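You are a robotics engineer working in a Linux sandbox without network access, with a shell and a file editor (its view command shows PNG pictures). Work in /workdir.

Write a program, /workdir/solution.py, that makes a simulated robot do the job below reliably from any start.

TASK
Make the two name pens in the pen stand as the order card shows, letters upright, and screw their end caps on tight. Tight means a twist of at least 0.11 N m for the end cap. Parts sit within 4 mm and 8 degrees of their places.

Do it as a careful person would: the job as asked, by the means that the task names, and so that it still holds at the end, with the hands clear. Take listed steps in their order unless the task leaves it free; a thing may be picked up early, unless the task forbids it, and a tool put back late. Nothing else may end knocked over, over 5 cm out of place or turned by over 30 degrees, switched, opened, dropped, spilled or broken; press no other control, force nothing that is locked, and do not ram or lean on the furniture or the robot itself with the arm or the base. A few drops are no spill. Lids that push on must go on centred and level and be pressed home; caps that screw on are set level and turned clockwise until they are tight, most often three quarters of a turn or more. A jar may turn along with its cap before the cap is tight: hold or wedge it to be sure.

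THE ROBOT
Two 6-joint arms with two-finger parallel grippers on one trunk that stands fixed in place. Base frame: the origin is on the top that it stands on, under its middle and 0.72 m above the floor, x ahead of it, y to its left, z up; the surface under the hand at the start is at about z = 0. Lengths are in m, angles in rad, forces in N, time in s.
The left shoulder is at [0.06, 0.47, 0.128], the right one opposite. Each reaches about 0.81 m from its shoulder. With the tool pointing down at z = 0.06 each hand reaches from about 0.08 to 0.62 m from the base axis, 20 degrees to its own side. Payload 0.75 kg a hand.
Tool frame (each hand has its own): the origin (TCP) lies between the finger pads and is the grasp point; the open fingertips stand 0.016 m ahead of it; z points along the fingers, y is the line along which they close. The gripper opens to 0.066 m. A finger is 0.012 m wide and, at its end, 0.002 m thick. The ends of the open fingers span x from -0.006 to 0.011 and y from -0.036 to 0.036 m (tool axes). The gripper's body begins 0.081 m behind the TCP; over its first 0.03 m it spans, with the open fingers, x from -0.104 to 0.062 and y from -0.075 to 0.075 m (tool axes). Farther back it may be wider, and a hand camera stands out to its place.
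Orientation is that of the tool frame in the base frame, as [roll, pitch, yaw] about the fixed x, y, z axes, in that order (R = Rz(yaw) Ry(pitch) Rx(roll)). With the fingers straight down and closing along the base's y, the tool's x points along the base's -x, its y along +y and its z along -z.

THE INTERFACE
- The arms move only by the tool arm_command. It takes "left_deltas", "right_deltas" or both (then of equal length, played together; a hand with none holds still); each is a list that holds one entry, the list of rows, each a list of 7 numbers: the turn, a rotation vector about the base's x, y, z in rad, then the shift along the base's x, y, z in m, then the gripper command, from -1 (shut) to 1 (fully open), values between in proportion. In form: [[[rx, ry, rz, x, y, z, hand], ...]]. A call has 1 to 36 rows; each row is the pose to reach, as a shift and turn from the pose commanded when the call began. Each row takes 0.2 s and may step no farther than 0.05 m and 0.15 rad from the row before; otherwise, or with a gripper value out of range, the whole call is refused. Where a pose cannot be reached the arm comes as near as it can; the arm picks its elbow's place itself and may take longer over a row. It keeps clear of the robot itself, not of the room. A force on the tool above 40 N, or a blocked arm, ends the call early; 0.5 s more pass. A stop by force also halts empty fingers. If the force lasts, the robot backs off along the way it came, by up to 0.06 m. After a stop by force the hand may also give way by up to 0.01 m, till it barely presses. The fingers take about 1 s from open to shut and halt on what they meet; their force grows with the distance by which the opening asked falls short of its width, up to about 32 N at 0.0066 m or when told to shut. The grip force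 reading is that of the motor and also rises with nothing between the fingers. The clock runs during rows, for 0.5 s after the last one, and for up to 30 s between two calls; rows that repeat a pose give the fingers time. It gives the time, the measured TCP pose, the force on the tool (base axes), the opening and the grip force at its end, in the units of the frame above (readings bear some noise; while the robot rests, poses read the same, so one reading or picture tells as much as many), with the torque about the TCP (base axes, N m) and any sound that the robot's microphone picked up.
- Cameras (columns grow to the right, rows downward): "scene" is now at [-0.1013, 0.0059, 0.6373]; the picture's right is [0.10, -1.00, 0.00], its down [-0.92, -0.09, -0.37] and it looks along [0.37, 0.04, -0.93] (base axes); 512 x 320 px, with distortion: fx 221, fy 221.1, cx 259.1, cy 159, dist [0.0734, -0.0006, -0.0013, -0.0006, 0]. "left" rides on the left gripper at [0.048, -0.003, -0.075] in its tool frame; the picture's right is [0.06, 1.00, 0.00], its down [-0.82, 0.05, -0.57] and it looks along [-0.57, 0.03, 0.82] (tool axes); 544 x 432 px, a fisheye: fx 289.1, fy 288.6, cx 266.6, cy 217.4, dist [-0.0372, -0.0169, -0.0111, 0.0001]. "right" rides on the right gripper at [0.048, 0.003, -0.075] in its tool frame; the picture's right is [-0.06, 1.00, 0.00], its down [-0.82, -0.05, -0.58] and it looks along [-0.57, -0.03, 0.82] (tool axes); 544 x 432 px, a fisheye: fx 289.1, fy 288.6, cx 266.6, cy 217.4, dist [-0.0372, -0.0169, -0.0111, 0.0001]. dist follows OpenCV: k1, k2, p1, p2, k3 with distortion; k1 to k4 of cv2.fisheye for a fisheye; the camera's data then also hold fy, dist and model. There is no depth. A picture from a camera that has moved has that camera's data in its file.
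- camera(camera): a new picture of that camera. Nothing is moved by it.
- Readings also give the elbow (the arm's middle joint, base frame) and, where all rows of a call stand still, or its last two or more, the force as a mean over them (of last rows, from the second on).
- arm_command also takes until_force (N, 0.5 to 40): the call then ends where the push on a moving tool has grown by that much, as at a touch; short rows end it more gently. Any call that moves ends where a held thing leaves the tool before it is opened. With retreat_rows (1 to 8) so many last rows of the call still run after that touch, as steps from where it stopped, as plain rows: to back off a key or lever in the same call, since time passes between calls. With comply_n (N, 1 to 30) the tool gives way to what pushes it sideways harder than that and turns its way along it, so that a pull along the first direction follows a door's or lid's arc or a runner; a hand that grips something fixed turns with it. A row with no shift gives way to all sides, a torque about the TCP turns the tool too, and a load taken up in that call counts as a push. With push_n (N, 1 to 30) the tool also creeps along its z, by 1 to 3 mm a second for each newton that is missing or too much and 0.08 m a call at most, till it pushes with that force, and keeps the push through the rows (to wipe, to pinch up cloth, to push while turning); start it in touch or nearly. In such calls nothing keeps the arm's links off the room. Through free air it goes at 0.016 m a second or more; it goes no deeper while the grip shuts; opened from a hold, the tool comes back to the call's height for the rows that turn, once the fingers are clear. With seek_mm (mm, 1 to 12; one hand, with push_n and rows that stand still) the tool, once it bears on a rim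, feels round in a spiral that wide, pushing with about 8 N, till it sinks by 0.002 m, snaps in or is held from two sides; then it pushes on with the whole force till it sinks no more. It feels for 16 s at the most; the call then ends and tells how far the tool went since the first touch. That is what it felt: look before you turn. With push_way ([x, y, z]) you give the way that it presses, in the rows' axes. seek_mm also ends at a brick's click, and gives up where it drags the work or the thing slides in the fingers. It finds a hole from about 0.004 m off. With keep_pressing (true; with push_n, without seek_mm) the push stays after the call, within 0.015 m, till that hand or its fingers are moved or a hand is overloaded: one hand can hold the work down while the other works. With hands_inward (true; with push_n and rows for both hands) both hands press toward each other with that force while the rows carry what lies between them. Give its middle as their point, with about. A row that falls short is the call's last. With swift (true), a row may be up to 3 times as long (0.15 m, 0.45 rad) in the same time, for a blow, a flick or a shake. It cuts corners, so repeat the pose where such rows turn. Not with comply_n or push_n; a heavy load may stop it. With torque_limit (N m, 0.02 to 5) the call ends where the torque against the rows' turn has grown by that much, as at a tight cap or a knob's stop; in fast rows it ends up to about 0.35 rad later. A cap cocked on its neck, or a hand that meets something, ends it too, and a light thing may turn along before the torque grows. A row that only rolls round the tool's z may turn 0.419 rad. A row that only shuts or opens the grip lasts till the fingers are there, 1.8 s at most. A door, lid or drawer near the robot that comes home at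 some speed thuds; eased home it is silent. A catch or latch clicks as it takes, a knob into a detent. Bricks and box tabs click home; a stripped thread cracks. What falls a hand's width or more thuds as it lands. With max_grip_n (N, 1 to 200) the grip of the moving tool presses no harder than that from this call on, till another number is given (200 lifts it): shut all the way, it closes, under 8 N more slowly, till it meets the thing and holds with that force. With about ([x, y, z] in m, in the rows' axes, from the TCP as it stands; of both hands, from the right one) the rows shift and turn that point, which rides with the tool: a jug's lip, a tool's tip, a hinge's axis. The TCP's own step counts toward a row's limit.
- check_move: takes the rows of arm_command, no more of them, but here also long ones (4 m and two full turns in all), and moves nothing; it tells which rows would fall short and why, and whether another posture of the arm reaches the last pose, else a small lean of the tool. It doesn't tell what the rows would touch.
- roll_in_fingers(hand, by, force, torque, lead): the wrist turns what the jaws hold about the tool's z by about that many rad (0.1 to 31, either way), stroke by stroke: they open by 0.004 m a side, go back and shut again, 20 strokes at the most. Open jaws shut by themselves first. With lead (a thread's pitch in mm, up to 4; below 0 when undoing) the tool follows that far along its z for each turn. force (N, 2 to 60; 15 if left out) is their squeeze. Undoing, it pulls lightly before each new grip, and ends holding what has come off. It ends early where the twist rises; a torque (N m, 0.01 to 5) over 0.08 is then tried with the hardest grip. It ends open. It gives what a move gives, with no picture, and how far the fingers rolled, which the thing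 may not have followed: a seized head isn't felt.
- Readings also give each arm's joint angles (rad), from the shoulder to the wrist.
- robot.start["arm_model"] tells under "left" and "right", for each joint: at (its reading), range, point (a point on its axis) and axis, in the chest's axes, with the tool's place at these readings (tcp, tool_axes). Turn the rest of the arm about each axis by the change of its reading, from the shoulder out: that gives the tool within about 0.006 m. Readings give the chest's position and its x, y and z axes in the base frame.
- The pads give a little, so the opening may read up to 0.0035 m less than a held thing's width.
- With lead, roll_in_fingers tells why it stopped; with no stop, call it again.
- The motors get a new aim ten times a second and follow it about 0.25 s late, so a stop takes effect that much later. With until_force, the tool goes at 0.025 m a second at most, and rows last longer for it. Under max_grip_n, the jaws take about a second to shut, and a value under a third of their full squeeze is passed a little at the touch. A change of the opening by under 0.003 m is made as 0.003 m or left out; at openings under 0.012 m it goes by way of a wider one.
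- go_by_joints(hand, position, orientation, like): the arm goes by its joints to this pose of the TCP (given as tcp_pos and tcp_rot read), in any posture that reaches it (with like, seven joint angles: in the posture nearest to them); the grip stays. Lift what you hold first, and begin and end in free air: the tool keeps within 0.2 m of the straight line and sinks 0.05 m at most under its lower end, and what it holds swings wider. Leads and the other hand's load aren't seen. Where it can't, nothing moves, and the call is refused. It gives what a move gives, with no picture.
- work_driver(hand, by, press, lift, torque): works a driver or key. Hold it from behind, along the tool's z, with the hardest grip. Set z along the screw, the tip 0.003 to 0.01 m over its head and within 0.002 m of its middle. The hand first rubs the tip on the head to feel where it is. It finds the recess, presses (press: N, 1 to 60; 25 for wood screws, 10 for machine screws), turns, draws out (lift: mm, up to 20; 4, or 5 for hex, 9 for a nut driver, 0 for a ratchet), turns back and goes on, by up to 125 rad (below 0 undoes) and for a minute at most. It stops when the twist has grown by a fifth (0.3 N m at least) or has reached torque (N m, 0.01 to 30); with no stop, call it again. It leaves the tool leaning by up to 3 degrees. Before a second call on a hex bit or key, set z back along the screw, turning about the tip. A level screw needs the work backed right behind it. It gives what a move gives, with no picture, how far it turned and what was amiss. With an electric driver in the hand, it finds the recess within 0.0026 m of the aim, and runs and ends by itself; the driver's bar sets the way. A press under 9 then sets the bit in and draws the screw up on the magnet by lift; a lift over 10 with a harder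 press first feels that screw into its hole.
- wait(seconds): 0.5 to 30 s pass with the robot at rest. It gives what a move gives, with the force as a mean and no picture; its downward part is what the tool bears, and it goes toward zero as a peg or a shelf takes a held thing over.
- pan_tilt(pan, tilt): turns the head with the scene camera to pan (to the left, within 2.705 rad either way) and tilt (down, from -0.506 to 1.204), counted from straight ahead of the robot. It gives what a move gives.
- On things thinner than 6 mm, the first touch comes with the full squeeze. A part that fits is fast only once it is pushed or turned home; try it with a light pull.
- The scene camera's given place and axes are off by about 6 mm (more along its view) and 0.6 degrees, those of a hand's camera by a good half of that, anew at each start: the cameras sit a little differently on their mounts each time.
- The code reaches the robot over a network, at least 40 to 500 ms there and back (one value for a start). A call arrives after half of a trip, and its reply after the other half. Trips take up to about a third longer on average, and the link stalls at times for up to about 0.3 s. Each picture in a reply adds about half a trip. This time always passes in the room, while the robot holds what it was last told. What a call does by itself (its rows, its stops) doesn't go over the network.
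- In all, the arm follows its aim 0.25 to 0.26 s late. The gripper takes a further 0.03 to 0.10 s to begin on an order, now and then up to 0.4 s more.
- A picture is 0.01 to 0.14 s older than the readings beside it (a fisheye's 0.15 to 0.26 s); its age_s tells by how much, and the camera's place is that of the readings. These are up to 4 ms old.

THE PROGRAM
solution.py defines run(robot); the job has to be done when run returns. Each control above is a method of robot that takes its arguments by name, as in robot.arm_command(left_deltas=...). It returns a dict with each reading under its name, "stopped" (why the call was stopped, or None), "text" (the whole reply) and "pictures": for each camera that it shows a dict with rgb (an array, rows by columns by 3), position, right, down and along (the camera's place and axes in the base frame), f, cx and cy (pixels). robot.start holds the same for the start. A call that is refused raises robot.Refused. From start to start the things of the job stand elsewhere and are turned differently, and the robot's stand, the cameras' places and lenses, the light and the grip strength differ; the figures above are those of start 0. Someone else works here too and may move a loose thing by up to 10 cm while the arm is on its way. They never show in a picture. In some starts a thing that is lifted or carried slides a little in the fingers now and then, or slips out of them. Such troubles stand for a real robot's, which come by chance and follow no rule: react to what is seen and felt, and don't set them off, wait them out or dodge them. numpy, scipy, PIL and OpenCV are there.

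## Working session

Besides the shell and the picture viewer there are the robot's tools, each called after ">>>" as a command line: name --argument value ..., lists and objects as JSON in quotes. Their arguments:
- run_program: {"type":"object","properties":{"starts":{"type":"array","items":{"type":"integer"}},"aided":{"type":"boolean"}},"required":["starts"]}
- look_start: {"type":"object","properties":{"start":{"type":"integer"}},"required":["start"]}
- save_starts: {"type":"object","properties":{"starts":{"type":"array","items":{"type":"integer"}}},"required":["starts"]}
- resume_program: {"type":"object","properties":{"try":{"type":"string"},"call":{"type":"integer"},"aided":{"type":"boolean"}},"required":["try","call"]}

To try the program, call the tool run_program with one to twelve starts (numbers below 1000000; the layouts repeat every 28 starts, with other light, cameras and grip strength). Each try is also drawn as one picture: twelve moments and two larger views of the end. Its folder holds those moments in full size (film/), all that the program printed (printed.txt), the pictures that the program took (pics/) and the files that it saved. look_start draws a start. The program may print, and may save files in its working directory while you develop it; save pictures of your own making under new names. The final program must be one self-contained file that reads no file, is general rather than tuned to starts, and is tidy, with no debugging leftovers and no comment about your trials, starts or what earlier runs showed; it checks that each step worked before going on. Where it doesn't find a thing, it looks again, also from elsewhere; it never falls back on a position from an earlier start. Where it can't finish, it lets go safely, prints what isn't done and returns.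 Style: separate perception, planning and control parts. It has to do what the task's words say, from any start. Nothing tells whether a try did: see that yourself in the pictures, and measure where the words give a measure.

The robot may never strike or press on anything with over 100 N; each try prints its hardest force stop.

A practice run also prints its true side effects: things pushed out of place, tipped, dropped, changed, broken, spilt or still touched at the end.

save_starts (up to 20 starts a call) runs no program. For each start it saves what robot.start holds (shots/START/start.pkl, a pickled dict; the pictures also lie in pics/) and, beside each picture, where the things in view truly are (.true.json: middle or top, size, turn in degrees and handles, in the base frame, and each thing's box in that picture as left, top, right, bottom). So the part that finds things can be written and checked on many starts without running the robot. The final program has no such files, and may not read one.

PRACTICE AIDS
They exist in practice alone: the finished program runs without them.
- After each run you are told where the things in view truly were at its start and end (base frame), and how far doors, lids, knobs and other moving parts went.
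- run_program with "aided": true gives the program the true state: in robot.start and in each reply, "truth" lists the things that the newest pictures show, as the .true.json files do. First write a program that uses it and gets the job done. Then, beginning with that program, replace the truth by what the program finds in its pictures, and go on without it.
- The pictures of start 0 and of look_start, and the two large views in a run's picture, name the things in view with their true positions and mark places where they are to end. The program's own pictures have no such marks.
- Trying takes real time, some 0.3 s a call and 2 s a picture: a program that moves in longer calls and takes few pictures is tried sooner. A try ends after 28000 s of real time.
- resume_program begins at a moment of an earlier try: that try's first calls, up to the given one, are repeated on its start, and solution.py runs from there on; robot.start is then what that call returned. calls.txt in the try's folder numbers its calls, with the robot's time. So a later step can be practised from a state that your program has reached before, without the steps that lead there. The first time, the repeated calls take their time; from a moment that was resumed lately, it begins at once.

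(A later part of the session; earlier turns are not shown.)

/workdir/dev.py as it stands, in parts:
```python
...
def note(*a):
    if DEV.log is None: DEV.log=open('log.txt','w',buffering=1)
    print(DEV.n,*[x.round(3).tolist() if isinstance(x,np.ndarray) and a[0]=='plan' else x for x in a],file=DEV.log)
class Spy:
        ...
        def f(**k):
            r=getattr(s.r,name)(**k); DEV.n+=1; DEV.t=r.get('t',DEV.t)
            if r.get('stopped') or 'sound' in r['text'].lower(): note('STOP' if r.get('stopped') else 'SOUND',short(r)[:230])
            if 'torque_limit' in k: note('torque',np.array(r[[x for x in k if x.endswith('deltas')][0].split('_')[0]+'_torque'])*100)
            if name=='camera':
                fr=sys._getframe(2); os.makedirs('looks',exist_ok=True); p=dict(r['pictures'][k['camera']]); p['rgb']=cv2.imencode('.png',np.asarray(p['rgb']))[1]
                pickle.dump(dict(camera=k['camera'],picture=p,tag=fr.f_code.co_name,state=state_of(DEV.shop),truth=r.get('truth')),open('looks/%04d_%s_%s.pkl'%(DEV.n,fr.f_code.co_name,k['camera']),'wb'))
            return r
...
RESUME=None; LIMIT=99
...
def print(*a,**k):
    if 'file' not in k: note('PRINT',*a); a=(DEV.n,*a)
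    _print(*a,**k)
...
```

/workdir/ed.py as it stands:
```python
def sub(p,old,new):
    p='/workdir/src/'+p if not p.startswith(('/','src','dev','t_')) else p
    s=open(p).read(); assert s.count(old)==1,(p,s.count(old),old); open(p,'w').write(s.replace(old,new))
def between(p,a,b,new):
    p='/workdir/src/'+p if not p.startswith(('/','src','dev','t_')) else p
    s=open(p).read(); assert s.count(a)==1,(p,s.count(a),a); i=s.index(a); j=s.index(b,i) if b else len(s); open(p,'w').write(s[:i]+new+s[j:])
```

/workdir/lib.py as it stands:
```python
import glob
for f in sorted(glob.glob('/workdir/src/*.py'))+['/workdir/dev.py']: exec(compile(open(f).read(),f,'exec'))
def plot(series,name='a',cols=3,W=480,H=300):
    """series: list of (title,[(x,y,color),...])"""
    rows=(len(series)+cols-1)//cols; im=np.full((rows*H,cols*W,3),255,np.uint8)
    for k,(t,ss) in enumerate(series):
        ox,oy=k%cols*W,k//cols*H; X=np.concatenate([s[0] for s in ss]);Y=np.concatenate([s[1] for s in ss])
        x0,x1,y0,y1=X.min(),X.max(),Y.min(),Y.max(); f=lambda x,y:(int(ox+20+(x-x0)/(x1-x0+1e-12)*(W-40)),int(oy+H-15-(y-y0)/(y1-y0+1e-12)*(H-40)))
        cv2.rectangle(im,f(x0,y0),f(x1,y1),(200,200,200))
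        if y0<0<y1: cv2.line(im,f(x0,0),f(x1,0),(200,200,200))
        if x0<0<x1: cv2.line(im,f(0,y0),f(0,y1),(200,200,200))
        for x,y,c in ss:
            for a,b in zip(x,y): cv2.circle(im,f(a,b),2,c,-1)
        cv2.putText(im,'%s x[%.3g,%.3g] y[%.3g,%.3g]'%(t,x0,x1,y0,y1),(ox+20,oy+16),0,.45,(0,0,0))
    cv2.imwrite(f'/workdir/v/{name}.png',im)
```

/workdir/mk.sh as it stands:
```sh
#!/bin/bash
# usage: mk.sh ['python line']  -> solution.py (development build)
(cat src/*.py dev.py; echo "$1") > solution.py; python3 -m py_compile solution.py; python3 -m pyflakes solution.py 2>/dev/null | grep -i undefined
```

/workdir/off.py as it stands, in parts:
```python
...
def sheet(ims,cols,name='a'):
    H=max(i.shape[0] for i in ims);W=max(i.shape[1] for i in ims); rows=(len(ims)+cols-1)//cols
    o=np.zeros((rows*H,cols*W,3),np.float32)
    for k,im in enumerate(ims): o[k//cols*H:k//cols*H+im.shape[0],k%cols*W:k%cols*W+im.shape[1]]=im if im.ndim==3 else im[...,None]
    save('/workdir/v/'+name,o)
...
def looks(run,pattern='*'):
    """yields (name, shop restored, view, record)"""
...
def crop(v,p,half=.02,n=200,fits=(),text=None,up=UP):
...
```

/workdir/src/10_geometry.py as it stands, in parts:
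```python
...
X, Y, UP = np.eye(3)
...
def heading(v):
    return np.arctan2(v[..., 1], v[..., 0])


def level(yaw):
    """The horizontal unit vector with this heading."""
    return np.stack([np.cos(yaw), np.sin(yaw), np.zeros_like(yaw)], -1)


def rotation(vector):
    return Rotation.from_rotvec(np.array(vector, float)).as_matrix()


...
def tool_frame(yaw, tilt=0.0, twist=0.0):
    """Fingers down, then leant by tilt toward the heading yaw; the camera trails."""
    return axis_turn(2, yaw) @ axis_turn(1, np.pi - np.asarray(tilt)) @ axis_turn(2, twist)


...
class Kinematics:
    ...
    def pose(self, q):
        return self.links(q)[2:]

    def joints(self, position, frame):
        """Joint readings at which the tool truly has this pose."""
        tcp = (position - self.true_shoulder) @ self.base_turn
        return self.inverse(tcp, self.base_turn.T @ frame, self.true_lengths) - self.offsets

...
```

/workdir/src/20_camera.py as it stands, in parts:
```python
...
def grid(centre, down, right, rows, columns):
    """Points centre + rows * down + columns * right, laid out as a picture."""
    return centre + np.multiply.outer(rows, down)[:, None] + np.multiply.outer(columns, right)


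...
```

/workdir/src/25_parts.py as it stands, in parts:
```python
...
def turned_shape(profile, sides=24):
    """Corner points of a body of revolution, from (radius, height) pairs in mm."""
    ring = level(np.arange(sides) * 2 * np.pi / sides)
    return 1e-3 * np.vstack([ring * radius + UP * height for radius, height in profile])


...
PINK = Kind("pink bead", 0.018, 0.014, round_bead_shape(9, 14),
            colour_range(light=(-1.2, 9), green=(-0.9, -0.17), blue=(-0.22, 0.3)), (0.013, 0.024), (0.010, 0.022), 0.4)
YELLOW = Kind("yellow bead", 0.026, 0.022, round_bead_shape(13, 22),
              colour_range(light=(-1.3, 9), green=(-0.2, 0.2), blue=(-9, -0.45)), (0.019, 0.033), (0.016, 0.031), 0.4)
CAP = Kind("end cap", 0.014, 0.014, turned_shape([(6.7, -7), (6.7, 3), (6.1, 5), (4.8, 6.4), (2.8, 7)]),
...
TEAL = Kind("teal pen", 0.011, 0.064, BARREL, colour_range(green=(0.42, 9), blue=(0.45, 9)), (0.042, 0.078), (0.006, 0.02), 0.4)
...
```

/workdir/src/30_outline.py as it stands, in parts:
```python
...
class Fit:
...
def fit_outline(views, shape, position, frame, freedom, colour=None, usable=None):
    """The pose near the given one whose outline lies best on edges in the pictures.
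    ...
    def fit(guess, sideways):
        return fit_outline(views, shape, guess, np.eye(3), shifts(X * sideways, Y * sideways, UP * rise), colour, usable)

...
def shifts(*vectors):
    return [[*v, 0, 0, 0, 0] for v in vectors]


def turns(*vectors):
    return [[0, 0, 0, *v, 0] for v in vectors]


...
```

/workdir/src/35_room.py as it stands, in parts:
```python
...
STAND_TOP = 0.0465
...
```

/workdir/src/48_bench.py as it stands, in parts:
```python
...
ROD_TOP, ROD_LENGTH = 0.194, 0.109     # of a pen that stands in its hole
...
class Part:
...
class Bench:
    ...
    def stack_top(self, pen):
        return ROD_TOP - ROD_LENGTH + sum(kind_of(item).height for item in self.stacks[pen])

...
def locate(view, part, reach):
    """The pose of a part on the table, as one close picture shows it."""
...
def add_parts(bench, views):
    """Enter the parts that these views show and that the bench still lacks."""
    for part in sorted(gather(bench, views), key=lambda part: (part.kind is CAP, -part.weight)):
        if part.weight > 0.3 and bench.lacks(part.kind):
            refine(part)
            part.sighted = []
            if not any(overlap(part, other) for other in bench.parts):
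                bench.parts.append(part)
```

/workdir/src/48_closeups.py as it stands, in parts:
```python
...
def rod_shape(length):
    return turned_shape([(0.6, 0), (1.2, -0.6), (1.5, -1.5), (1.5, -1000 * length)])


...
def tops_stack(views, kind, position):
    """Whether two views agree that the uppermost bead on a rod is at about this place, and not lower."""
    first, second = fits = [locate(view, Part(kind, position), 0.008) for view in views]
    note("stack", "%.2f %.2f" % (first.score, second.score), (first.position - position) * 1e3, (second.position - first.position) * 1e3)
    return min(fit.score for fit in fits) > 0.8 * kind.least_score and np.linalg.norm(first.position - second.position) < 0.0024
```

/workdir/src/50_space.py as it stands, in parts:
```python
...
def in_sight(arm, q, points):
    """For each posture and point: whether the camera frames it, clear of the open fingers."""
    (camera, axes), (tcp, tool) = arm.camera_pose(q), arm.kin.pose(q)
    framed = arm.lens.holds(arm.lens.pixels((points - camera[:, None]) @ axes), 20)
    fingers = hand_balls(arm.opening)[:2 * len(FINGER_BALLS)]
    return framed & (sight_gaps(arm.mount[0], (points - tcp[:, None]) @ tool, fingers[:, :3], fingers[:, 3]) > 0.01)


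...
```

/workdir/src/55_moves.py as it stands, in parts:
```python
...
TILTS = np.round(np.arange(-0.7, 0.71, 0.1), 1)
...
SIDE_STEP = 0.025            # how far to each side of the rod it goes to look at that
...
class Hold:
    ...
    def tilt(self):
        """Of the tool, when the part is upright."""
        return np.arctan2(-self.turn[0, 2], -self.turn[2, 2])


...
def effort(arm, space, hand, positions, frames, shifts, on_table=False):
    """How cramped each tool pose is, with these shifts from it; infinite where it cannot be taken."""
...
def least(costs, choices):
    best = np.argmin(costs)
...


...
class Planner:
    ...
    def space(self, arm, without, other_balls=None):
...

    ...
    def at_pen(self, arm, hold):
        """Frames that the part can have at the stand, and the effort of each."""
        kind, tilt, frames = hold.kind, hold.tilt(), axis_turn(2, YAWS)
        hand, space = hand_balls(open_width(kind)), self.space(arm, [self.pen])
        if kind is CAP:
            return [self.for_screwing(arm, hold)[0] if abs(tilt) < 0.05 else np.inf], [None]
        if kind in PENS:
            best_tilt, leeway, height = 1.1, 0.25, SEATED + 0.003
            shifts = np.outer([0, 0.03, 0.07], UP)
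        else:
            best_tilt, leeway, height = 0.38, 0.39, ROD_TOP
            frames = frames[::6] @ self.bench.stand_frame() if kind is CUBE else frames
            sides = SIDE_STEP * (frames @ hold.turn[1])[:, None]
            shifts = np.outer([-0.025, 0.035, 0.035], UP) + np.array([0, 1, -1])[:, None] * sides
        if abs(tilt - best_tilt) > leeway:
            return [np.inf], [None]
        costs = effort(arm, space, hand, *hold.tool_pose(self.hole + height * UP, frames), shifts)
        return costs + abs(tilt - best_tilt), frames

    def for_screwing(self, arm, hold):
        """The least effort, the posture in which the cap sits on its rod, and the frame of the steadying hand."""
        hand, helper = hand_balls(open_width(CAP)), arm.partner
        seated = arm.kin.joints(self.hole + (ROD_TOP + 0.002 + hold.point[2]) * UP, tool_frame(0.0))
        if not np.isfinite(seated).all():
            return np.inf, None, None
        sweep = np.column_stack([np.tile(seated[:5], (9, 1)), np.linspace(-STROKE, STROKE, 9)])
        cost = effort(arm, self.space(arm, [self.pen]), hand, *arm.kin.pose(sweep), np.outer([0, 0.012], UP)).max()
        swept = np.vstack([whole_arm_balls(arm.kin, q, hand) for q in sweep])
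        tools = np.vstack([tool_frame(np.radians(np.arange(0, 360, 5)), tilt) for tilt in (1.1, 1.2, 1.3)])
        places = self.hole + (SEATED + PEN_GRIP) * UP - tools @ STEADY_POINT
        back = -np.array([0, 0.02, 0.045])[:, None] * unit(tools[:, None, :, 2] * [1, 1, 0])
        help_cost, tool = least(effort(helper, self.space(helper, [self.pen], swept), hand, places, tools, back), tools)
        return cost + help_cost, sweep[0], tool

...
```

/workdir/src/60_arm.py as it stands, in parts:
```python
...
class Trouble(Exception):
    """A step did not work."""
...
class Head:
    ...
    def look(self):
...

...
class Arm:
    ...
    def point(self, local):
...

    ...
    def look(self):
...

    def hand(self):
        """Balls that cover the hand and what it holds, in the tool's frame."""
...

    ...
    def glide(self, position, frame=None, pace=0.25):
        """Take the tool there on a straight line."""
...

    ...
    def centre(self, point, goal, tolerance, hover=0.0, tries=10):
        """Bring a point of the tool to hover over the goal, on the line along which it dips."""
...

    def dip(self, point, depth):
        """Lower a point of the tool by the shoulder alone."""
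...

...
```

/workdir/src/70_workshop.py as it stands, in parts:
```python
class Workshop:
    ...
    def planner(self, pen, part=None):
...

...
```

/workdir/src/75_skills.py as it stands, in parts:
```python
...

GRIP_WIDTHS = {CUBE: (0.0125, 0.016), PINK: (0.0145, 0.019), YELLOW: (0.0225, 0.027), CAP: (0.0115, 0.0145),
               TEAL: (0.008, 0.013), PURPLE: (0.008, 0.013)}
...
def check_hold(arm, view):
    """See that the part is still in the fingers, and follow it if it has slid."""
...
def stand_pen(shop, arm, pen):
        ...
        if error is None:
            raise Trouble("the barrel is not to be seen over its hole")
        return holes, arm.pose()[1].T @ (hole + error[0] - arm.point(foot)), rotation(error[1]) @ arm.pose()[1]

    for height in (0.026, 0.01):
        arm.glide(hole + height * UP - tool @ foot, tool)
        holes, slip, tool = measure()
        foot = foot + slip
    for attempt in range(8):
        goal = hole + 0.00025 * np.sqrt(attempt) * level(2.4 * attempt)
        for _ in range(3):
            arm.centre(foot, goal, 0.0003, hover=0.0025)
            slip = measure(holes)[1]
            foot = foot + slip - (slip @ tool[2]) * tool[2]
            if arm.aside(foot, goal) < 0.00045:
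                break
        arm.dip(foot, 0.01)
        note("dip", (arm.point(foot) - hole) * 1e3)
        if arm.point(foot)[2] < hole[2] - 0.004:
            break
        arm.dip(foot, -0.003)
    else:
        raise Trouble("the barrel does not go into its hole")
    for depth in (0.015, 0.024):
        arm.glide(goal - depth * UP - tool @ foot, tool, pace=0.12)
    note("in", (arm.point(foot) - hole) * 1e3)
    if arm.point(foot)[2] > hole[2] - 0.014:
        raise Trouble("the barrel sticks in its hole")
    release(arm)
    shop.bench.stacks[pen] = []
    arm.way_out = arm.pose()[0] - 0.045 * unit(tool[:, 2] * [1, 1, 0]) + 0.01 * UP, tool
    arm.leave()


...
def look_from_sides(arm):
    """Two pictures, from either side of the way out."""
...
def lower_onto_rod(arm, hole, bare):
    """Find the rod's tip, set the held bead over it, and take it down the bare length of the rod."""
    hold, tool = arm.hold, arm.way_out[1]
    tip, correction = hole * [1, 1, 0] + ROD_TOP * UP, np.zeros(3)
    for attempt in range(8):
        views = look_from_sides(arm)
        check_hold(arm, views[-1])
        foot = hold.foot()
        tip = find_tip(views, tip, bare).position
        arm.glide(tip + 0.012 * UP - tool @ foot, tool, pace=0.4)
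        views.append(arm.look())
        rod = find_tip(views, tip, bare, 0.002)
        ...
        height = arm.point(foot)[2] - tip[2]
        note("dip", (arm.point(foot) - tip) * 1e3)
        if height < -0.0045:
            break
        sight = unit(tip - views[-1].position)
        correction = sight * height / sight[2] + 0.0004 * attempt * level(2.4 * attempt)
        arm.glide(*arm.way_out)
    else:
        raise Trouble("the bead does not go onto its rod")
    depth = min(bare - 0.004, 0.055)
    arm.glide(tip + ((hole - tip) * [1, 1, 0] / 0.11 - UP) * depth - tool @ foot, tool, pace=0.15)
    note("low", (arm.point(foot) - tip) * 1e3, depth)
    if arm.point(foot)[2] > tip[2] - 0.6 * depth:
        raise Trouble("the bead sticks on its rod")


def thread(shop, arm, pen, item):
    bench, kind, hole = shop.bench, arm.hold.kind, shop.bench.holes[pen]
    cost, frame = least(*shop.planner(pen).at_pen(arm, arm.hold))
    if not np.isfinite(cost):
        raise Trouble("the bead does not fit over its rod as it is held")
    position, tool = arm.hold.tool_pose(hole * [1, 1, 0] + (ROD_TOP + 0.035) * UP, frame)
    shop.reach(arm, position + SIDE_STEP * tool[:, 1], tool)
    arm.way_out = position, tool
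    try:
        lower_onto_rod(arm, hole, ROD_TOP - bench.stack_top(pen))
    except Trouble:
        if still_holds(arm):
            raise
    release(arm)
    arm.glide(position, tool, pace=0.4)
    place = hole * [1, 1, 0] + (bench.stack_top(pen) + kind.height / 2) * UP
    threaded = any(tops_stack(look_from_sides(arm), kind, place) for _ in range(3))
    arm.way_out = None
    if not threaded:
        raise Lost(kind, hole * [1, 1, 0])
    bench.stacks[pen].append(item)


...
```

```bash
cd /workdir && cat > t_v.py <<'E'
from off import *
# usage: t_v.py half run:n,n,n ...
ims=[]; half=float(sys.argv[1])
for arg in sys.argv[2:]:
  run,ns=arg.split(':')
  for n in ns.split(','):
   for name,w,v,r in looks(run,'%04d*'%int(n)):
    b=w.bench; a=v.arm; tcp=a.pose()[0]
    if half==0: im=v.rgb.copy(); cv2.putText(im,name,(2,12),0,.42,(255,255,0)); ims.append(im); continue
    if 'inspect' in name: c=min(b.parts,key=lambda p:np.linalg.norm((p.position-tcp)[:2])).position
    elif 'check' in name or 'pick' in name or 'aside' in name: c=a.point(a.hold.point)
    else:
        pen=min(b.holes,key=lambda p:np.linalg.norm((b.holes[p]-tcp)[:2])); c=b.holes[pen]*[1,1,0]+((b.stack_top(pen)+.194)/2 if pen in b.stacks else .06)*UP
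    ims.append(crop(v,c,half,240,[],run[-2:]+' '+name))
sheet(ims,5 if half else 2)
E
python3 t_v.py 0.04 049_start29:309,437,439,595,687 049_start31:720,722,771,903,942 049_start53:229,382,384,436,489,504,518,531,545,558
```

```text
(no output)
```

View /workdir/v/a.png

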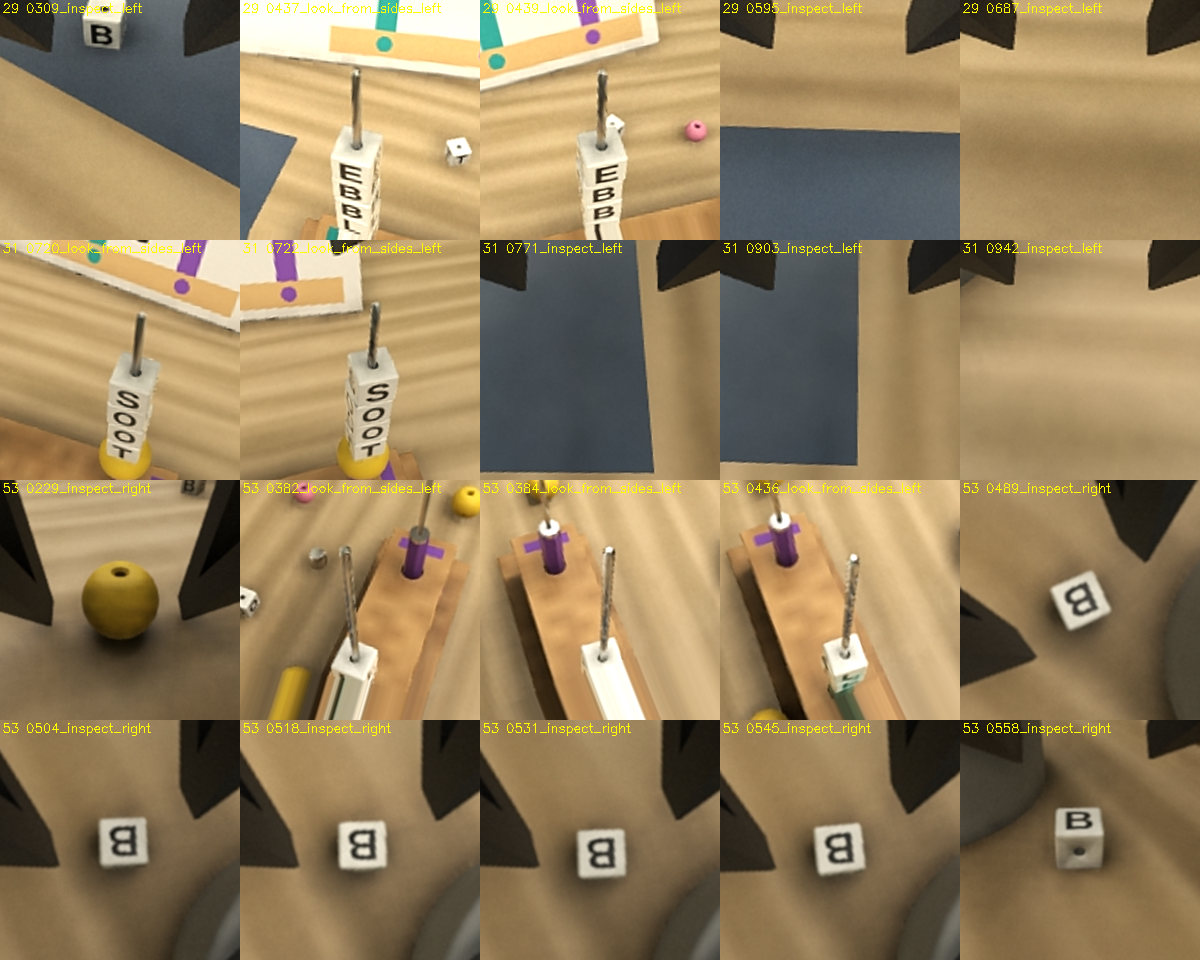

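```bash
cd /workdir && awk '$1>=352 && $1<=485' runs/049_start53/log.txt | grep -v "inspect\|stack" | cut -c1-130; echo; awk '$1>=255 && $1<=398' runs/049_start28/log.txt | grep -v "inspect\|stack\|hold" | cut -c1-130 | head -50
```

```text
352 ===== teal pen letter bead B t 556
352 plan letter bead B left 1.5 [0.405, 0.221, 0.008] True
363 grip 0.0139 [ 1.3 -0.7  0.9]
365 hold 0.48 [-0.4  0.4 -0.2] -0.39
371 hold 0.57 [-0.4  0.5 -0.2] -0.35
373 tip 0.38 [ -3.3  -2.2 148.6] [-0.3 -0.7  0.7]
375 over [-0.1  0.6  3.9]
376 dip [ 0.3 -1.1 -6.3]
377 low [  1.9   1.4 -56. ] 0.055
392 PRINT Trouble with the teal pen: the letter bead is not where it was
404 ===== teal pen letter bead B t 626
404 plan letter bead B left 1.0 [0.113, 0.209, 0.008] True
416 grip 0.0139 [0.5 0.3 1.3]
418 hold 0.54 [-0.3  0.1 -0.1] -0.25
424 hold 0.50 [-0.2  0.5 -0.1] -0.32
426 tip 0.37 [ -4.2  -1.8 148.1] [ 1.8 -1.5  2.2]
427 over [0.1 0.8 3.7]
428 dip [ 1.  -0.9 -5.7]
429 low [ -0.    0.9 -57.3] 0.055
444 PRINT Trouble with the teal pen: the letter bead is not where it was
455 ===== teal pen letter bead B t 702
455 plan letter bead B right 5.5 [0.027, -0.092, 0.008] True
465 grip 0.0140 [0.6 0.2 0.6]
467 hold 0.47 [-0.8  0.1 -0.4] -0.38
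473 hold 0.66 [-0.5 -0.1 -0.2] -0.29
475 tip 0.63 [  0.7   7.9 145.8] [-1.   0.7  1. ]
476 over [ 0.3 -0.8  4.7]
477 dip [ 0.2  1.1 -6.5]
478 low [  0.1  -4.5 -62.6] 0.055
485 ===== teal pen letter bead B t 746
485 plan letter bead B right 4.9 [0.034, -0.074, 0.008] False

260 tip 0.55 [  0.   -7.  142.2] [ 0.  -0.2 -1.1]
261 over [0.1 4.5 7. ]
262 dip [-0.5  3.6  7. ]
269 tip 0.56 [ -1.   -5.8 140.6] [ 0.  -0.2 -0. ]
276 over [-0.3  8.   9.5]
277 dip [-0.1  6.9 -4.2]
284 tip 0.45 [ -0.   -5.8 139.5] [-0.6 -0.1 -0.3]
294 over [-1.  -5.   8.1]
295 dip [-0.1 -7.6  7.7]
302 tip 0.55 [ -3.6  -8.  138.9] [-0.  -0.2 -0.4]
305 over [1.2 9.  9.7]
306 dip [0.9 5.6 9.5]
313 tip 0.51 [ -4.   -5.7 137.1] [ 0.   0.1 -0.7]
316 over [-1.5 10.3 11.9]
317 dip [-1.6  6.  11.7]
324 tip 0.50 [ -3.9  -2.9 135.4] [ 0.   0.2 -1.4]
327 over [ 1.7 10.7 14.2]
328 dip [ 1.6  8.3 14.3]
335 tip 0.45 [ -3.9   0.5 133.7] [-0.1  0.1 -0.3]
342 over [-0.2 17.2 16.3]
343 dip [-0.5 15.7 -0.4]
344 PRINT Trouble with the purple pen: the bead does not go onto its rod
346 aside [120.  100.    7.5]
354 ===== purple pen letter bead O t 580
354 plan letter bead O right 1.1 [0.119, 0.103, 0.008] True
367 grip 0.0140 [-0.6 -0.1  1.3]
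377 tip 0.42 [ -6.5   2.2 147. ] [ 0.   0.  -0.4]
379 over [ 0.1 -0.1  3.2]
380 dip [0.3 2.9 1. ]
387 tip 0.53 [ -5.4   0.6 147.1] [ 0.3 -1.   0.7]
389 over [-0.5 -1.7  5.1]
390 dip [ 0.4 -0.1 -4.9]
391 low [  2.3   1.2 -55.6] 0.05299999999999999
398 ===== purple pen letter bead S t 641
398 plan letter bead S right 1.2 [0.185, 0.117, 0.008] True
```

```bash
cd /workdir && python3 - <<'E'
from ed import *
between('48_closeups.py','def rod_shape','def find_on_rod','''def rod_shape(length):
    return turned_shape([(0.6, 0), (1.2, -0.6), (1.5, -1.5), (1.5, -1000 * length)])


def not_below(view, points, normals):
    return normals[:, 2] > -0.3


def refine_tip(views, rod, length):
    """The tip of a standing rod, of which this length is bare, from a good guess."""
    freedom = shifts(X * 0.002, Y * 0.002, UP * 0.002) + turns(X * 0.02, Y * 0.02)
    return fit_outline(views, rod_shape(min(length - 0.003, 0.025)), rod.position, rod.frame, freedom, None, not_below)


def find_tip(views, upright, length):
    """The tip of a rod whose pen may lean any way in its hole."""
    def leaning(way):
        return np.array([*way, *np.cross(UP, way) / (ROD_TOP - STAND_TOP / 2), 0])

    steps, shape = np.arange(-2, 3) * 0.0045, rod_shape(min(length - 0.003, 0.05))
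    freedom = [leaning(X * 0.003), leaning(Y * 0.003), *turns(X * 0.012, Y * 0.012)]
    fits = [fit_outline(views, shape, upright + way, rotation(leaning(way)[3:6]), freedom, None, not_below)
            for way in grid(np.zeros(3), X, Y, steps, steps).reshape(-1, 3)]
    return max((refine_tip(views, fit, length) for fit in sorted(fits, key=lambda fit: -fit.score)[:1]), key=lambda fit: fit.score), fits


''')
E
cat > t_tip.py <<'E'
from off import *
import re
rows=[]; ims=[]
for run in sys.argv[1:]:
  log={int(l.split()[0]):l for l in open(glob.glob(f'runs/{run}*/log.txt')[0]) if ' tip ' in l}
  q=[]
  for name,w,v,r in looks(run,'*[sd]_[lr]*'):
    if not v.arm.hold or not ('look_from' in name or 'lower_onto' in name): continue
    q.append(v)
    if 'lower_onto' not in name: continue
    views,q=q[-3:],[]; b=w.bench; tcp=v.arm.pose()[0]; pen=min(b.stacks,key=lambda p:np.linalg.norm((b.holes[p]-tcp)[:2])); hole=b.holes[pen]; bare=ROD_TOP-b.stack_top(pen)
    t=time.time(); f,fits=find_tip(views[:2],hole*[1,1,0]+ROD_TOP*UP,bare); g=refine_tip(views,f,bare); t=time.time()-t
    fits.sort(key=lambda f:-f.score); other=next((x.score for x in fits if np.linalg.norm(x.position-fits[0].position)>.003),0)
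    l=log[int(name[:4])]; old=np.array(re.findall(r'-?\d+\.\d*',l)[1:],float); old=old[:3]+old[3:]
    d=(g.position-hole)*1e3-old
    rows.append([fits[0].score,other,f.score,g.score,*((g.position-hole)*1e3),np.linalg.norm(d),np.linalg.norm(f.position-g.position)*1e3])
    if np.linalg.norm(d)>1.5 or fits[0].score-other<.06 or g.score<.45:
        print(run[-2:],name[:4],'%.0f'%(bare*1e3),'%.2f/%.2f %.2f %.2f'%tuple(rows[-1][:4]),(g.position-hole)*1e3,'old',l.split()[2],d,'%.1f'%t)
        ims+=[crop(x,g.position-.012*UP,.025,130,[(rod_shape(.02),g)],run[-2:]+' '+name[:4]) for x in views]
R=np.array(rows); np.set_printoptions(precision=2); print(len(R)); print(np.percentile(R,[0,10,50,90,100],axis=0))
sheet(ims[:54],9)
E
python3 t_tip.py 049_start28 049_start29 049_start31 049_start32 049_start35 049_start53 2>&1 | cut -c3-
```

```text
28 0173 87 0.56/0.47 0.58 0.56 [ -0.8  -3.2 146.4] old 0.55 [-0.1 -0.6  2.3] 0.5
28 0207 72 0.54/0.45 0.58 0.56 [ -0.7  -4.1 147. ] old 0.54 [ 0.1 -0.6  1.5] 0.6
28 0242 57 0.56/0.47 0.57 0.56 [  0.4  -5.5 146.9] old 0.54 [ 0.  -0.8  2.8] 0.6
28 0260 57 0.58/0.50 0.58 0.58 [  0.1  -8.2 146.6] old 0.55 [ 0.1 -1.   5.5] 0.6
28 0269 57 0.57/0.47 0.59 0.58 [ -1.1  -6.8 147.2] old 0.56 [-0.1 -0.8  6.6] 0.6
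28 0284 57 0.58/0.50 0.60 0.50 [ -0.6  -7.4 146.7] old 0.45 [ 0.  -1.5  7.5] 0.6
28 0302 57 0.59/0.50 0.61 0.59 [ -4.1  -9.  146.9] old 0.55 [-0.5 -0.8  8.4] 0.6
28 0313 57 0.56/0.47 0.56 0.56 [ -4.6  -6.8 146.2] old 0.51 [-0.6 -1.2  9.8] 0.6
28 0324 57 0.57/0.48 0.54 0.54 [ -4.5  -3.4 147.3] old 0.50 [-0.6 -0.7 13.3] 0.6
28 0335 57 0.55/0.49 0.51 0.47 [ -4.8  -0.1 146.9] old 0.45 [-0.8 -0.7 13.5] 0.6
28 0377 57 0.57/0.50 0.52 0.51 [ -5.1  -2.  147.3] old 0.42 [ 1.4 -4.2  0.7] 0.6
28 0630 109 0.51/0.48 0.50 0.56 [ -0.4   0.1 145.9] old 0.56 [-0.2  0.2 -0.1] 0.6
28 0664 94 0.51/0.47 0.52 0.53 [  1.    5.6 146.9] old 0.53 [-0.   0.3  0.4] 0.6
28 0695 79 0.50/0.47 0.49 0.54 [ -0.4   3.6 147.3] old 0.54 [-0.   0.3  0.3] 0.6
28 0799 34 0.58/0.44 0.56 0.57 [  1.5   7.  146.8] old 0.42 [3.  6.1 0.2] 0.6
28 0811 34 0.57/0.45 0.57 0.57 [  1.7   7.9 146.8] old 0.48 [2.3 4.1 0.6] 0.6
29 0340 79 0.59/0.54 0.62 0.62 [ -2.5  -2.1 146.5] old 0.62 [0.1 0.1 1.2] 0.5
31 0158 109 0.61/0.53 0.63 0.63 [ -0.1  -0.8 147.5] old 0.65 [-0.1 -0.   1.9] 0.6
31 0385 19 0.67/0.58 0.68 0.63 [  3.1  -3.9 148. ] old 0.66 [ 0.1 -0.3  2. ] 0.5
32 0267 57 0.63/0.52 0.61 0.60 [ -0.4   1.3 146.4] old 0.58 [-0.2  0.3 -2.3] 0.6
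32 0482 109 0.57/0.51 0.61 0.61 [  4.3  -4.9 146.4] old 0.59 [ 0.3 -0.3  2.7] 0.6
32 0512 94 0.55/0.49 0.60 0.60 [  4.   -7.8 148.1] old 0.59 [ 0.3 -1.   1.4] 0.6
32 0710 19 0.70/0.56 0.71 0.69 [  7.6  -3.1 146.9] old 0.67 [0.2 0.  1.6] 0.5
35 0321 34 0.63/0.54 0.61 0.62 [ -1.3   0.3 147.8] old 0.63 [-0.1  0.   1.9] 0.6
53 0342 94 0.62/0.52 0.58 0.58 [ -0.4   5.2 147. ] old 0.60 [-0.   0.2  1.6] 0.6
53 0373 79 0.60/0.52 0.58 0.58 [  0.3   6.7 146.9] old 0.38 [ 3.9  9.6 -2.4] 0.6
53 0426 79 0.64/0.50 0.60 0.61 [  0.4   8.  147.1] old 0.37 [ 2.8 11.3 -3.2] 0.6
53 0475 79 0.59/0.49 0.65 0.66 [ -0.5   8.9 148.6] old 0.63 [-0.2  0.3  1.8] 0.6
69
[[  0.5    0.42   0.47   0.47  -5.13  -9.05 145.68   0.05   0.  ]
  0.54   0.46   0.52   0.54  -4.16  -6.69 146.27   0.17   0.  ]
  0.59   0.5    0.61   0.61  -0.34  -0.55 146.88   0.65   0.23]
  0.67   0.54   0.69   0.68   4.37   6.73 147.85   6.99   0.55]
  0.71   0.58   0.73   0.72   7.62   8.9  149.04  13.52   0.98]]
```

View /workdir/v/a.png

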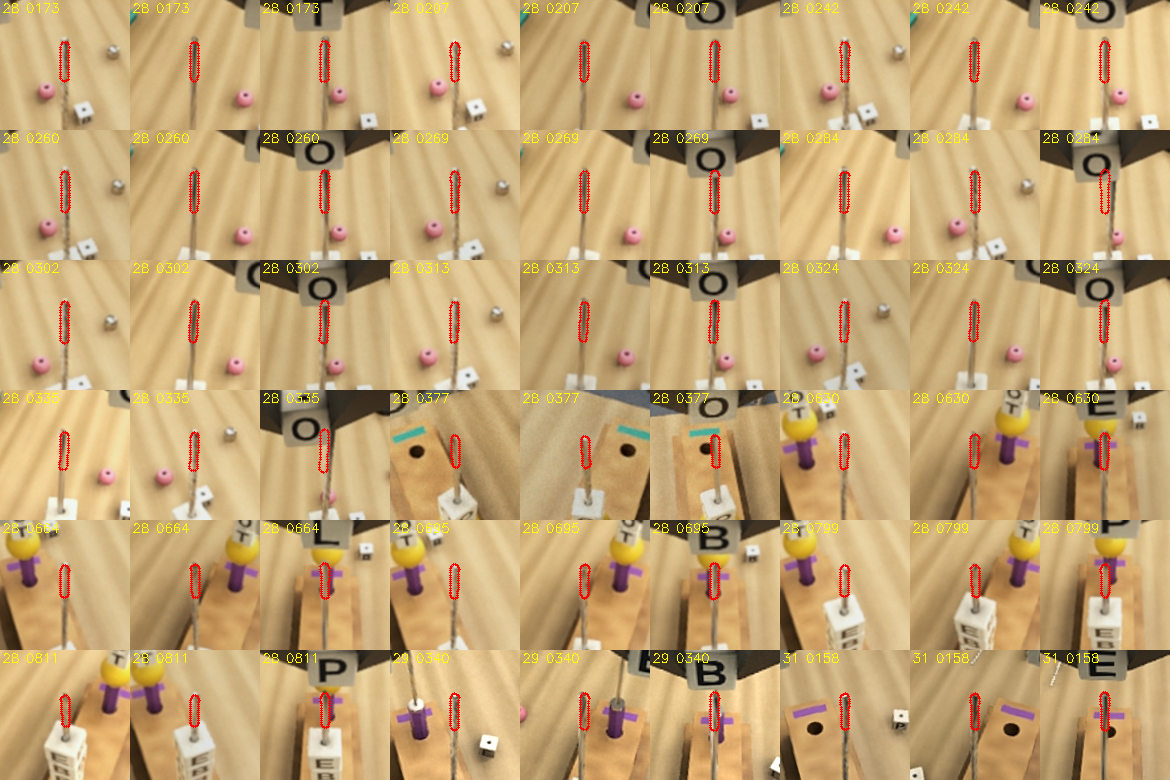

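```bash
cd /workdir && python3 - <<'E'
from ed import *
sub('48_closeups.py','''freedom = shifts(X * 0.002, Y * 0.002, UP * 0.002) + turns(X * 0.02, Y * 0.02)''','''freedom = shifts(X * 0.002, Y * 0.002) + turns(X * 0.02, Y * 0.02)''')
sub('48_closeups.py','''    return max((refine_tip(views, fit, length) for fit in sorted(fits, key=lambda fit: -fit.score)[:1]), key=lambda fit: fit.score), fits
''','''    return refine_tip(views, max(fits, key=lambda fit: fit.score), length)
''')
sub('48_closeups.py','> 0.8 * kind.least_score and','> 0.3 and')
sub('48_closeups.py','locate(view, Part(kind, position), 0.008)','locate(view, Part(kind, position), 0.01)')
between('75_skills.py','''    tip, correction = hole''','''    else:
        raise Trouble("the bead does not go onto''','''    for attempt in range(8):
        views = look_from_sides(arm)
        check_hold(arm, views[-1])
        foot, rod = hold.foot(), find_tip(views, hole * [1, 1, 0] + ROD_TOP * UP, bare)
        if rod.score < 0.44 - 0.03 * attempt:
            note("no tip", "%.2f" % rod.score)
            continue
        arm.glide(rod.position + 0.012 * UP - tool @ foot, tool, pace=0.4)
        tip = refine_tip([*views, arm.look()], rod, bare).position
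        note("tip", "%.2f" % rod.score, (tip - hole) * 1e3, (tip - rod.position) * 1e3)
        arm.centre(foot, tip + 0.0006 * np.sqrt(attempt) * level(2.4 * attempt), 0.0005, hover=0.004)
        note("over", (arm.point(foot) - tip) * 1e3)
        arm.dip(foot, 0.012)
        note("dip", (arm.point(foot) - tip) * 1e3)
        if arm.point(foot)[2] < tip[2] - 0.0045:
            break
        arm.glide(*arm.way_out)
''')
sub('75_skills.py','''    threaded = any(''','''    arm.way_out = shop.planner(pen).for_checking(arm, place)
    threaded = any(''')
sub('75_skills.py','YELLOW: (0.0225, 0.027)','YELLOW: (0.0205, 0.027)')
sub('75_skills.py','PINK: (0.0145, 0.019)','PINK: (0.014, 0.019)')
sub('25_parts.py','(0.010, 0.022), 0.4)','(0.010, 0.022), 0.3)')
sub('25_parts.py','(0.016, 0.031), 0.4)','(0.016, 0.031), 0.3)')
sub('55_moves.py','0.38, 0.39, ROD_TOP','0.38, 0.44, ROD_TOP')
sub('55_moves.py','''    def for_screwing(self''','''    def for_checking(self, arm, bead):
        """A pose near the present one over the rod, from both sides of which the camera sees a threaded bead."""
        position, tool = arm.pose()
        yaw, tilts, backs = heading(tool[:, 1]) - np.pi / 2, np.repeat(TILTS[TILTS >= 0], 3), np.tile([0, 0.02, 0.04], 8)
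        positions, tools = position - np.outer(backs, level(yaw)), tool_frame(yaw, tilts)
        costs = effort(arm, self.space(arm, []), arm.hand(), positions, tools, np.outer([SIDE_STEP, -SIDE_STEP], tool[:, 1]))
        seen = in_sight(arm, np.nan_to_num(arm.kin.joints(positions, tools)), bead + np.outer([0.01, -0.025], UP)).all(1)
        cost, number = least(costs + 10 * ~seen + 5 * backs + np.linalg.norm(tools[:, :, 2] - tool[:, 2], axis=1), range(len(costs)))
        return (positions[number], tools[number]) if np.isfinite(cost) else (position, tool)

    def for_screwing(self''')
E
grep -h " stack " runs/049*/log.txt | python3 -c "
import sys,re,numpy as np
R=np.array([re.findall(r'-?\d+\.\d*',l) for l in sys.stdin],float); d=np.hypot(R[:,5],R[:,6]); print(np.sort(d).round(1)); print(np.sort(R[:,:2].min(1))); print(np.sort(np.hypot(R[:,2],R[:,3])).round(0))"
cat > t.py <<'E'
from off import *
for n in ('0234','0366'):
  for name,w,v,r in looks('049_start29',n+'*'):
    a=v.arm; print(a.hold.tilt(), np.round(w.planner(TEAL).at_pen(a,a.hold)[0],1))
E
python3 t.py; for s in 28 31 32 35; do awk '/=====.*cap/{p=1;next} /=====/{p=0} p' runs/049_start$s/log.txt | grep -E " (top|over|dip|first|pull|STOP|stroke|plan|steady)" | cut -c1-75 | sed 's/stopped in row/r/; s/ (.*//' | tr '\n' '|' | sed 's/  */ /g'; echo; echo; done
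```

```text
[0.  0.1 0.1 0.1 0.2 0.2 0.3 0.3 0.3 0.3 0.3 0.4 0.4 0.4 0.4 0.4 0.4 0.4
 0.4 0.4 0.4 0.4 0.4 0.5 0.5 0.5 0.5 0.5 0.5 0.5 0.5 0.5 0.6 0.6 0.6 0.6
 0.6 0.6 0.6 0.6 0.6 0.6 0.7 0.7 0.7 0.7 0.7 0.8 0.8 0.8 0.9 0.9 0.9 0.9
 1.  1.1 4.9 5.  5.2 5.3 5.4 5.6]
[0.42 0.42 0.43 0.45 0.45 0.46 0.48 0.49 0.5  0.5  0.5  0.51 0.52 0.53
 0.53 0.54 0.54 0.54 0.54 0.54 0.6  0.6  0.64 0.67 0.67 0.68 0.68 0.68
 0.68 0.69 0.69 0.7  0.71 0.72 0.72 0.72 0.72 0.73 0.74 0.75 0.75 0.75
 0.75 0.76 0.76 0.76 0.77 0.77 0.77 0.77 0.78 0.78 0.79 0.79 0.82 0.82
 0.82 0.84 0.85 0.85 0.86 0.87]
[0. 1. 1. 1. 1. 1. 1. 1. 1. 1. 1. 1. 1. 1. 2. 2. 2. 2. 2. 2. 2. 2. 3. 3.
 3. 3. 3. 3. 3. 3. 4. 4. 4. 4. 4. 4. 4. 4. 4. 4. 5. 5. 5. 5. 5. 5. 5. 5.
 5. 6. 6. 7. 7. 8. 8. 8. 8. 8. 9. 9. 9. 9.]
0 -0.01345340550992661 [0.9 0.9 0.9 0.9]
0 -0.023036262075634046 [0.9 0.9 0.9 0.9]
461 plan end cap right 2.7 [0.039, -0.211, 0.007] True|479 steady 0.65 -0.018196851226557016 [-0.5 1.1 0.9]|486 top 0.56 [-0.6 -4.6 -0.4]|488 over [-0.2 -0.6 8.3]|489 dip [0.5 0.5 3.7]|490 first False [-2.7 2.8 3.5] [220.6 -98.3 62.3]|491 pull [-2.5 2.7 3.9] [220.7 -98.5 62.6]|499 stroke 1.79 0.0122 [-2.1 3.2 1.8]|510 stroke 1.79 0.0130 [-1.6 3.1 2.8]|519 stroke 1.79 0.0122 [-1.4 2.6 2.1]|526 stroke 1.79 0.0130 [-1.8 2.2 2.1]|533 stroke 1.79 0.0122 [-1.2 2.2 2.3]|544 stroke 1.79 0.0130 [-1.6 2.1 2. ]|554 STOP r 4|554 stroke -1.11 0.0126 [-0. 0.2 2.8]|562 STOP r 2|562 stroke -1.69 0.0130 [-0.7 -0.3 2.9]|875 plan end cap right 2.7 [0.116, -0.244, 0.007] True|893 steady 0.79 1.3165908254094947 [-1.5 1.4 0.3]|895 steady 0.79 0.2402380966314513 [-1. 0.4 1.8]|902 top 0.54 [ 0.8 6.1 -0.1]|905 over [ 0.3 -0.6 9.1]|906 dip [1.1 0.3 3.6]|907 first False [-0.4 1.7 2.8] [220.6 -7.1 62.8]|908 pull [-0.7 0.7 3.4] [220.7 -7.2 63. ]|917 stroke 1.79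 0.0130 [ 0.6 -0.3 2.1]|925 stroke 1.79 0.0122 [0.8 0.1 1.6]|939 stroke 1.79 0.0130 [ 0.9 -0.6 3.6]|947 stroke 1.79 0.0122 [ 1.1 -1.7 3.2]|955 stroke 1.79 0.0130 [ 0.8 -1.5 3.5]|963 stroke 1.78 0.0122 [ 1.4 -2.1 1.9]|972 STOP r 3|972 stroke -0.87 0.0122 [ 0.4 -2.3 4. ]|980 STOP r 3|980 stroke -1.61 0.0122 [ 0.4 -3.2 1.4]|

403 plan end cap left 3.2 [0.235, -0.082, 0.007] True|425 steady 0.54 -0.8877566636201414 [-0.5 0.8 1.3]|427 steady 0.53 0.013858593653959169 [0.6 1.5 1.3]|434 top 0.59 [ 3.8 -1.7 -1.1]|437 over [-0.7 0.9 8.6]|438 dip [-0.2 -0.1 3. ]|439 first False [1.5 1. 2.6] [220.7 148.6 62. ]|440 pull [1.1 2.3 6.5] [220.8 148.9 65.7]|450 stroke 1.79 0.0129 [1.7 1.9 1.4]|458 stroke 1.79 0.0122 [2.3 2.4 1.9]|466 stroke 1.79 0.0129 [2.1 2.8 2.4]|474 stroke 1.79 0.0122 [2.2 3.3 2.9]|482 stroke 1.79 0.0129 [3.1 3.1 2.6]|489 stroke 1.79 0.0122 [3.2 2.8 3.8]|497 STOP r 5|497 stroke -0.44 0.0126 [-1.4 2.2 2.8]|506 STOP r 3|506 stroke -1.16 0.0126 [-4.4 3.8 2.9]|

722 plan end cap left 2.8 [0.16, -0.064, 0.007] True|741 steady 0.82 -1.1139205689423097 [1.7 1.1 1.4]|743 steady 0.79 -0.5478869085108417 [2.6 0.2 1.3]|750 top 0.56 [ 4.4 -1.1 0.2]|752 over [-0.5 0.6 8.1]|753 dip [-0.3 0. 2.4]|754 first False [ 0.8 -0.3 2.3] [269.2 45.9 62.9]|755 pull [ 0.6 -0.2 2.7] [269.3 46.2 63.5]|763 stroke 1.79 0.0129 [0.7 0.6 2.8]|771 stroke 1.79 0.0123 [1.2 1.6 2.2]|782 stroke 1.79 0.0129 [1.5 2. 2.5]|790 stroke 1.79 0.0123 [2.2 1.7 3.7]|797 stroke 1.79 0.0129 [2.2 0.8 3.3]|805 stroke 1.79 0.0123 [2.9 0.9 2. ]|816 STOP r 3|816 stroke -0.92 0.0123 [-0.8 2.8 2.7]|825 STOP r 3|825 stroke -1.59 0.0123 [-5.6 0.6 1.1]|

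365 plan end cap left 3.2 [0.251, -0.071, 0.007] True|389 steady 0.67 -2.8456530646761213 [-1.3 -0.3 1.3]|391 steady 0.67 -0.44966716186718964 [0.8 1.2 1.9]|398 top 0.55 [ 2.5 -2.3 -0.1]|400 over [-0.2 0.1 7. ]|401 dip [ 0.1 -0.5 3.2]|402 first False [ 1.2 -0.6 2.9] [273.3 95.9 62.4]|403 pull [ 0.9 -0.2 3.6] [273. 96.8 63.3]|413 stroke 1.79 0.0130 [ 0.5 -0.8 2.6]|420 stroke 1.79 0.0122 [1.1 1. 2.6]|428 stroke 1.79 0.0130 [1. 1. 2.]|436 stroke 1.79 0.0122 [1. 1.4 1.1]|443 stroke 1.79 0.0130 [0.5 2. 1.6]|450 STOP r 9|450 stroke 1.76 0.0125 [0.7 2.3 1.6]|459 STOP r 3|459 stroke -1.20 0.0125 [-0.8 2.3 2.3]|
```

```bash
cd /workdir && ./mk.sh ''; ls runs/049_start28 runs/049_start28/film | tr '\n' ' '; du -sh runs; df -h . | tail -1
```

```text
runs/049_start28: calls.txt end.png film film.png log.txt looks pics plays.pkl printed.txt solution.py start.pkl state_115.pkl state_151.pkl state_187.pkl state_222.pkl state_354.pkl state_398.pkl state_431.pkl state_461.pkl state_571.pkl state_607.pkl state_644.pkl state_675.pkl state_708.pkl state_741.pkl state_779.pkl state_84.pkl state_841.pkl state_875.pkl steps.txt  runs/049_start28/film: 00_0s.png 01_39s.png 02_95s.png 03_150s.png 04_272s.png 05_380s.png 06_586s.png 07_806s.png 08_993s.png 09_1162s.png 10_1432s.png 11_1524s.png 2.0G	runs
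/dev/vda        252G  3.5G   78G   5% /
```

View /workdir/runs/049_start28/film.png

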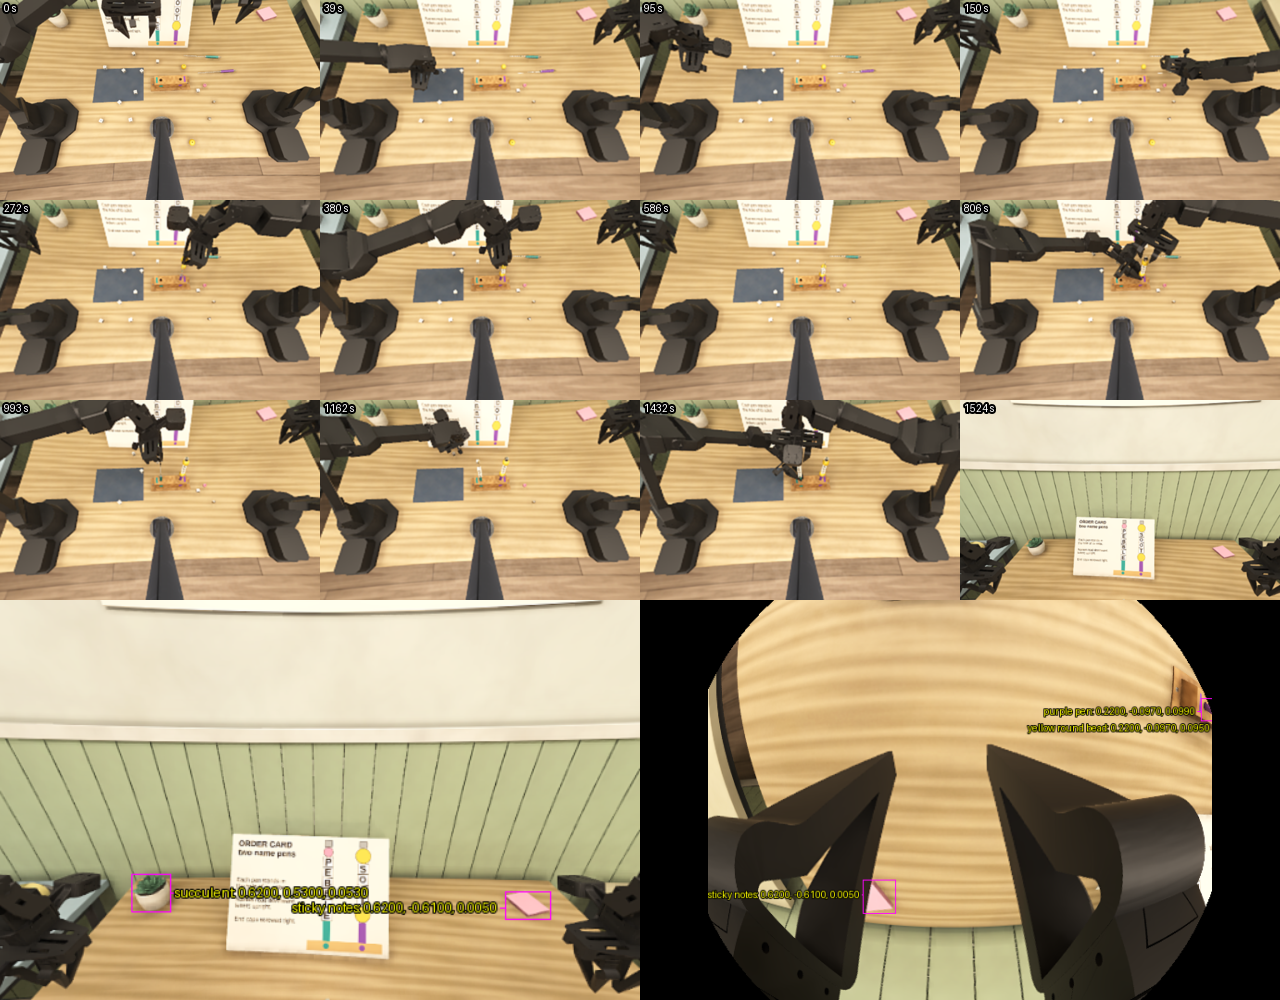

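```bash
cd /workdir && python3 - <<'E'
from ed import *
between('dev.py',"    if not RESUME or LIMIT>0:","    print('calls'","")
E
./mk.sh ''; cat > rep.sh <<'E'
#!/bin/bash
# summary of runs: step durations in calls, troubles, retries
for d in runs/$1*; do echo "== $d"; awk '
$2=="=====" {n=0}
$2=="tip"||$2=="no"{ if(++n>1) r=r" "$1}
$2=="barrel"{b++}
$2=="aside"{a++}
$2=="STOP" && !/torque grew/ {print "  " substr($0,1,160)}
$2=="SOUND" {print "  " substr($0,1,160)}
$2=="first"{f++}
END{print "  retried dips:" r " barrel looks " b " aside " a " cap starts " f}' $d/log.txt; done
E
chmod +x rep.sh; ./rep.sh 049
```

```text
== runs/049_start28
  retried dips: 260 269 284 302 313 324 335 387 811 822 barrel looks 6 aside 1 cap starts 2
== runs/049_start29
  retried dips: barrel looks 6 aside 2 cap starts 
== runs/049_start31
  retried dips: barrel looks 6 aside 2 cap starts 1
== runs/049_start32
  retried dips: 280 482 662 675 barrel looks 8 aside  cap starts 1
== runs/049_start35
  retried dips: barrel looks 7 aside 1 cap starts 1
== runs/049_start53
  retried dips: barrel looks 6 aside 2 cap starts 
```

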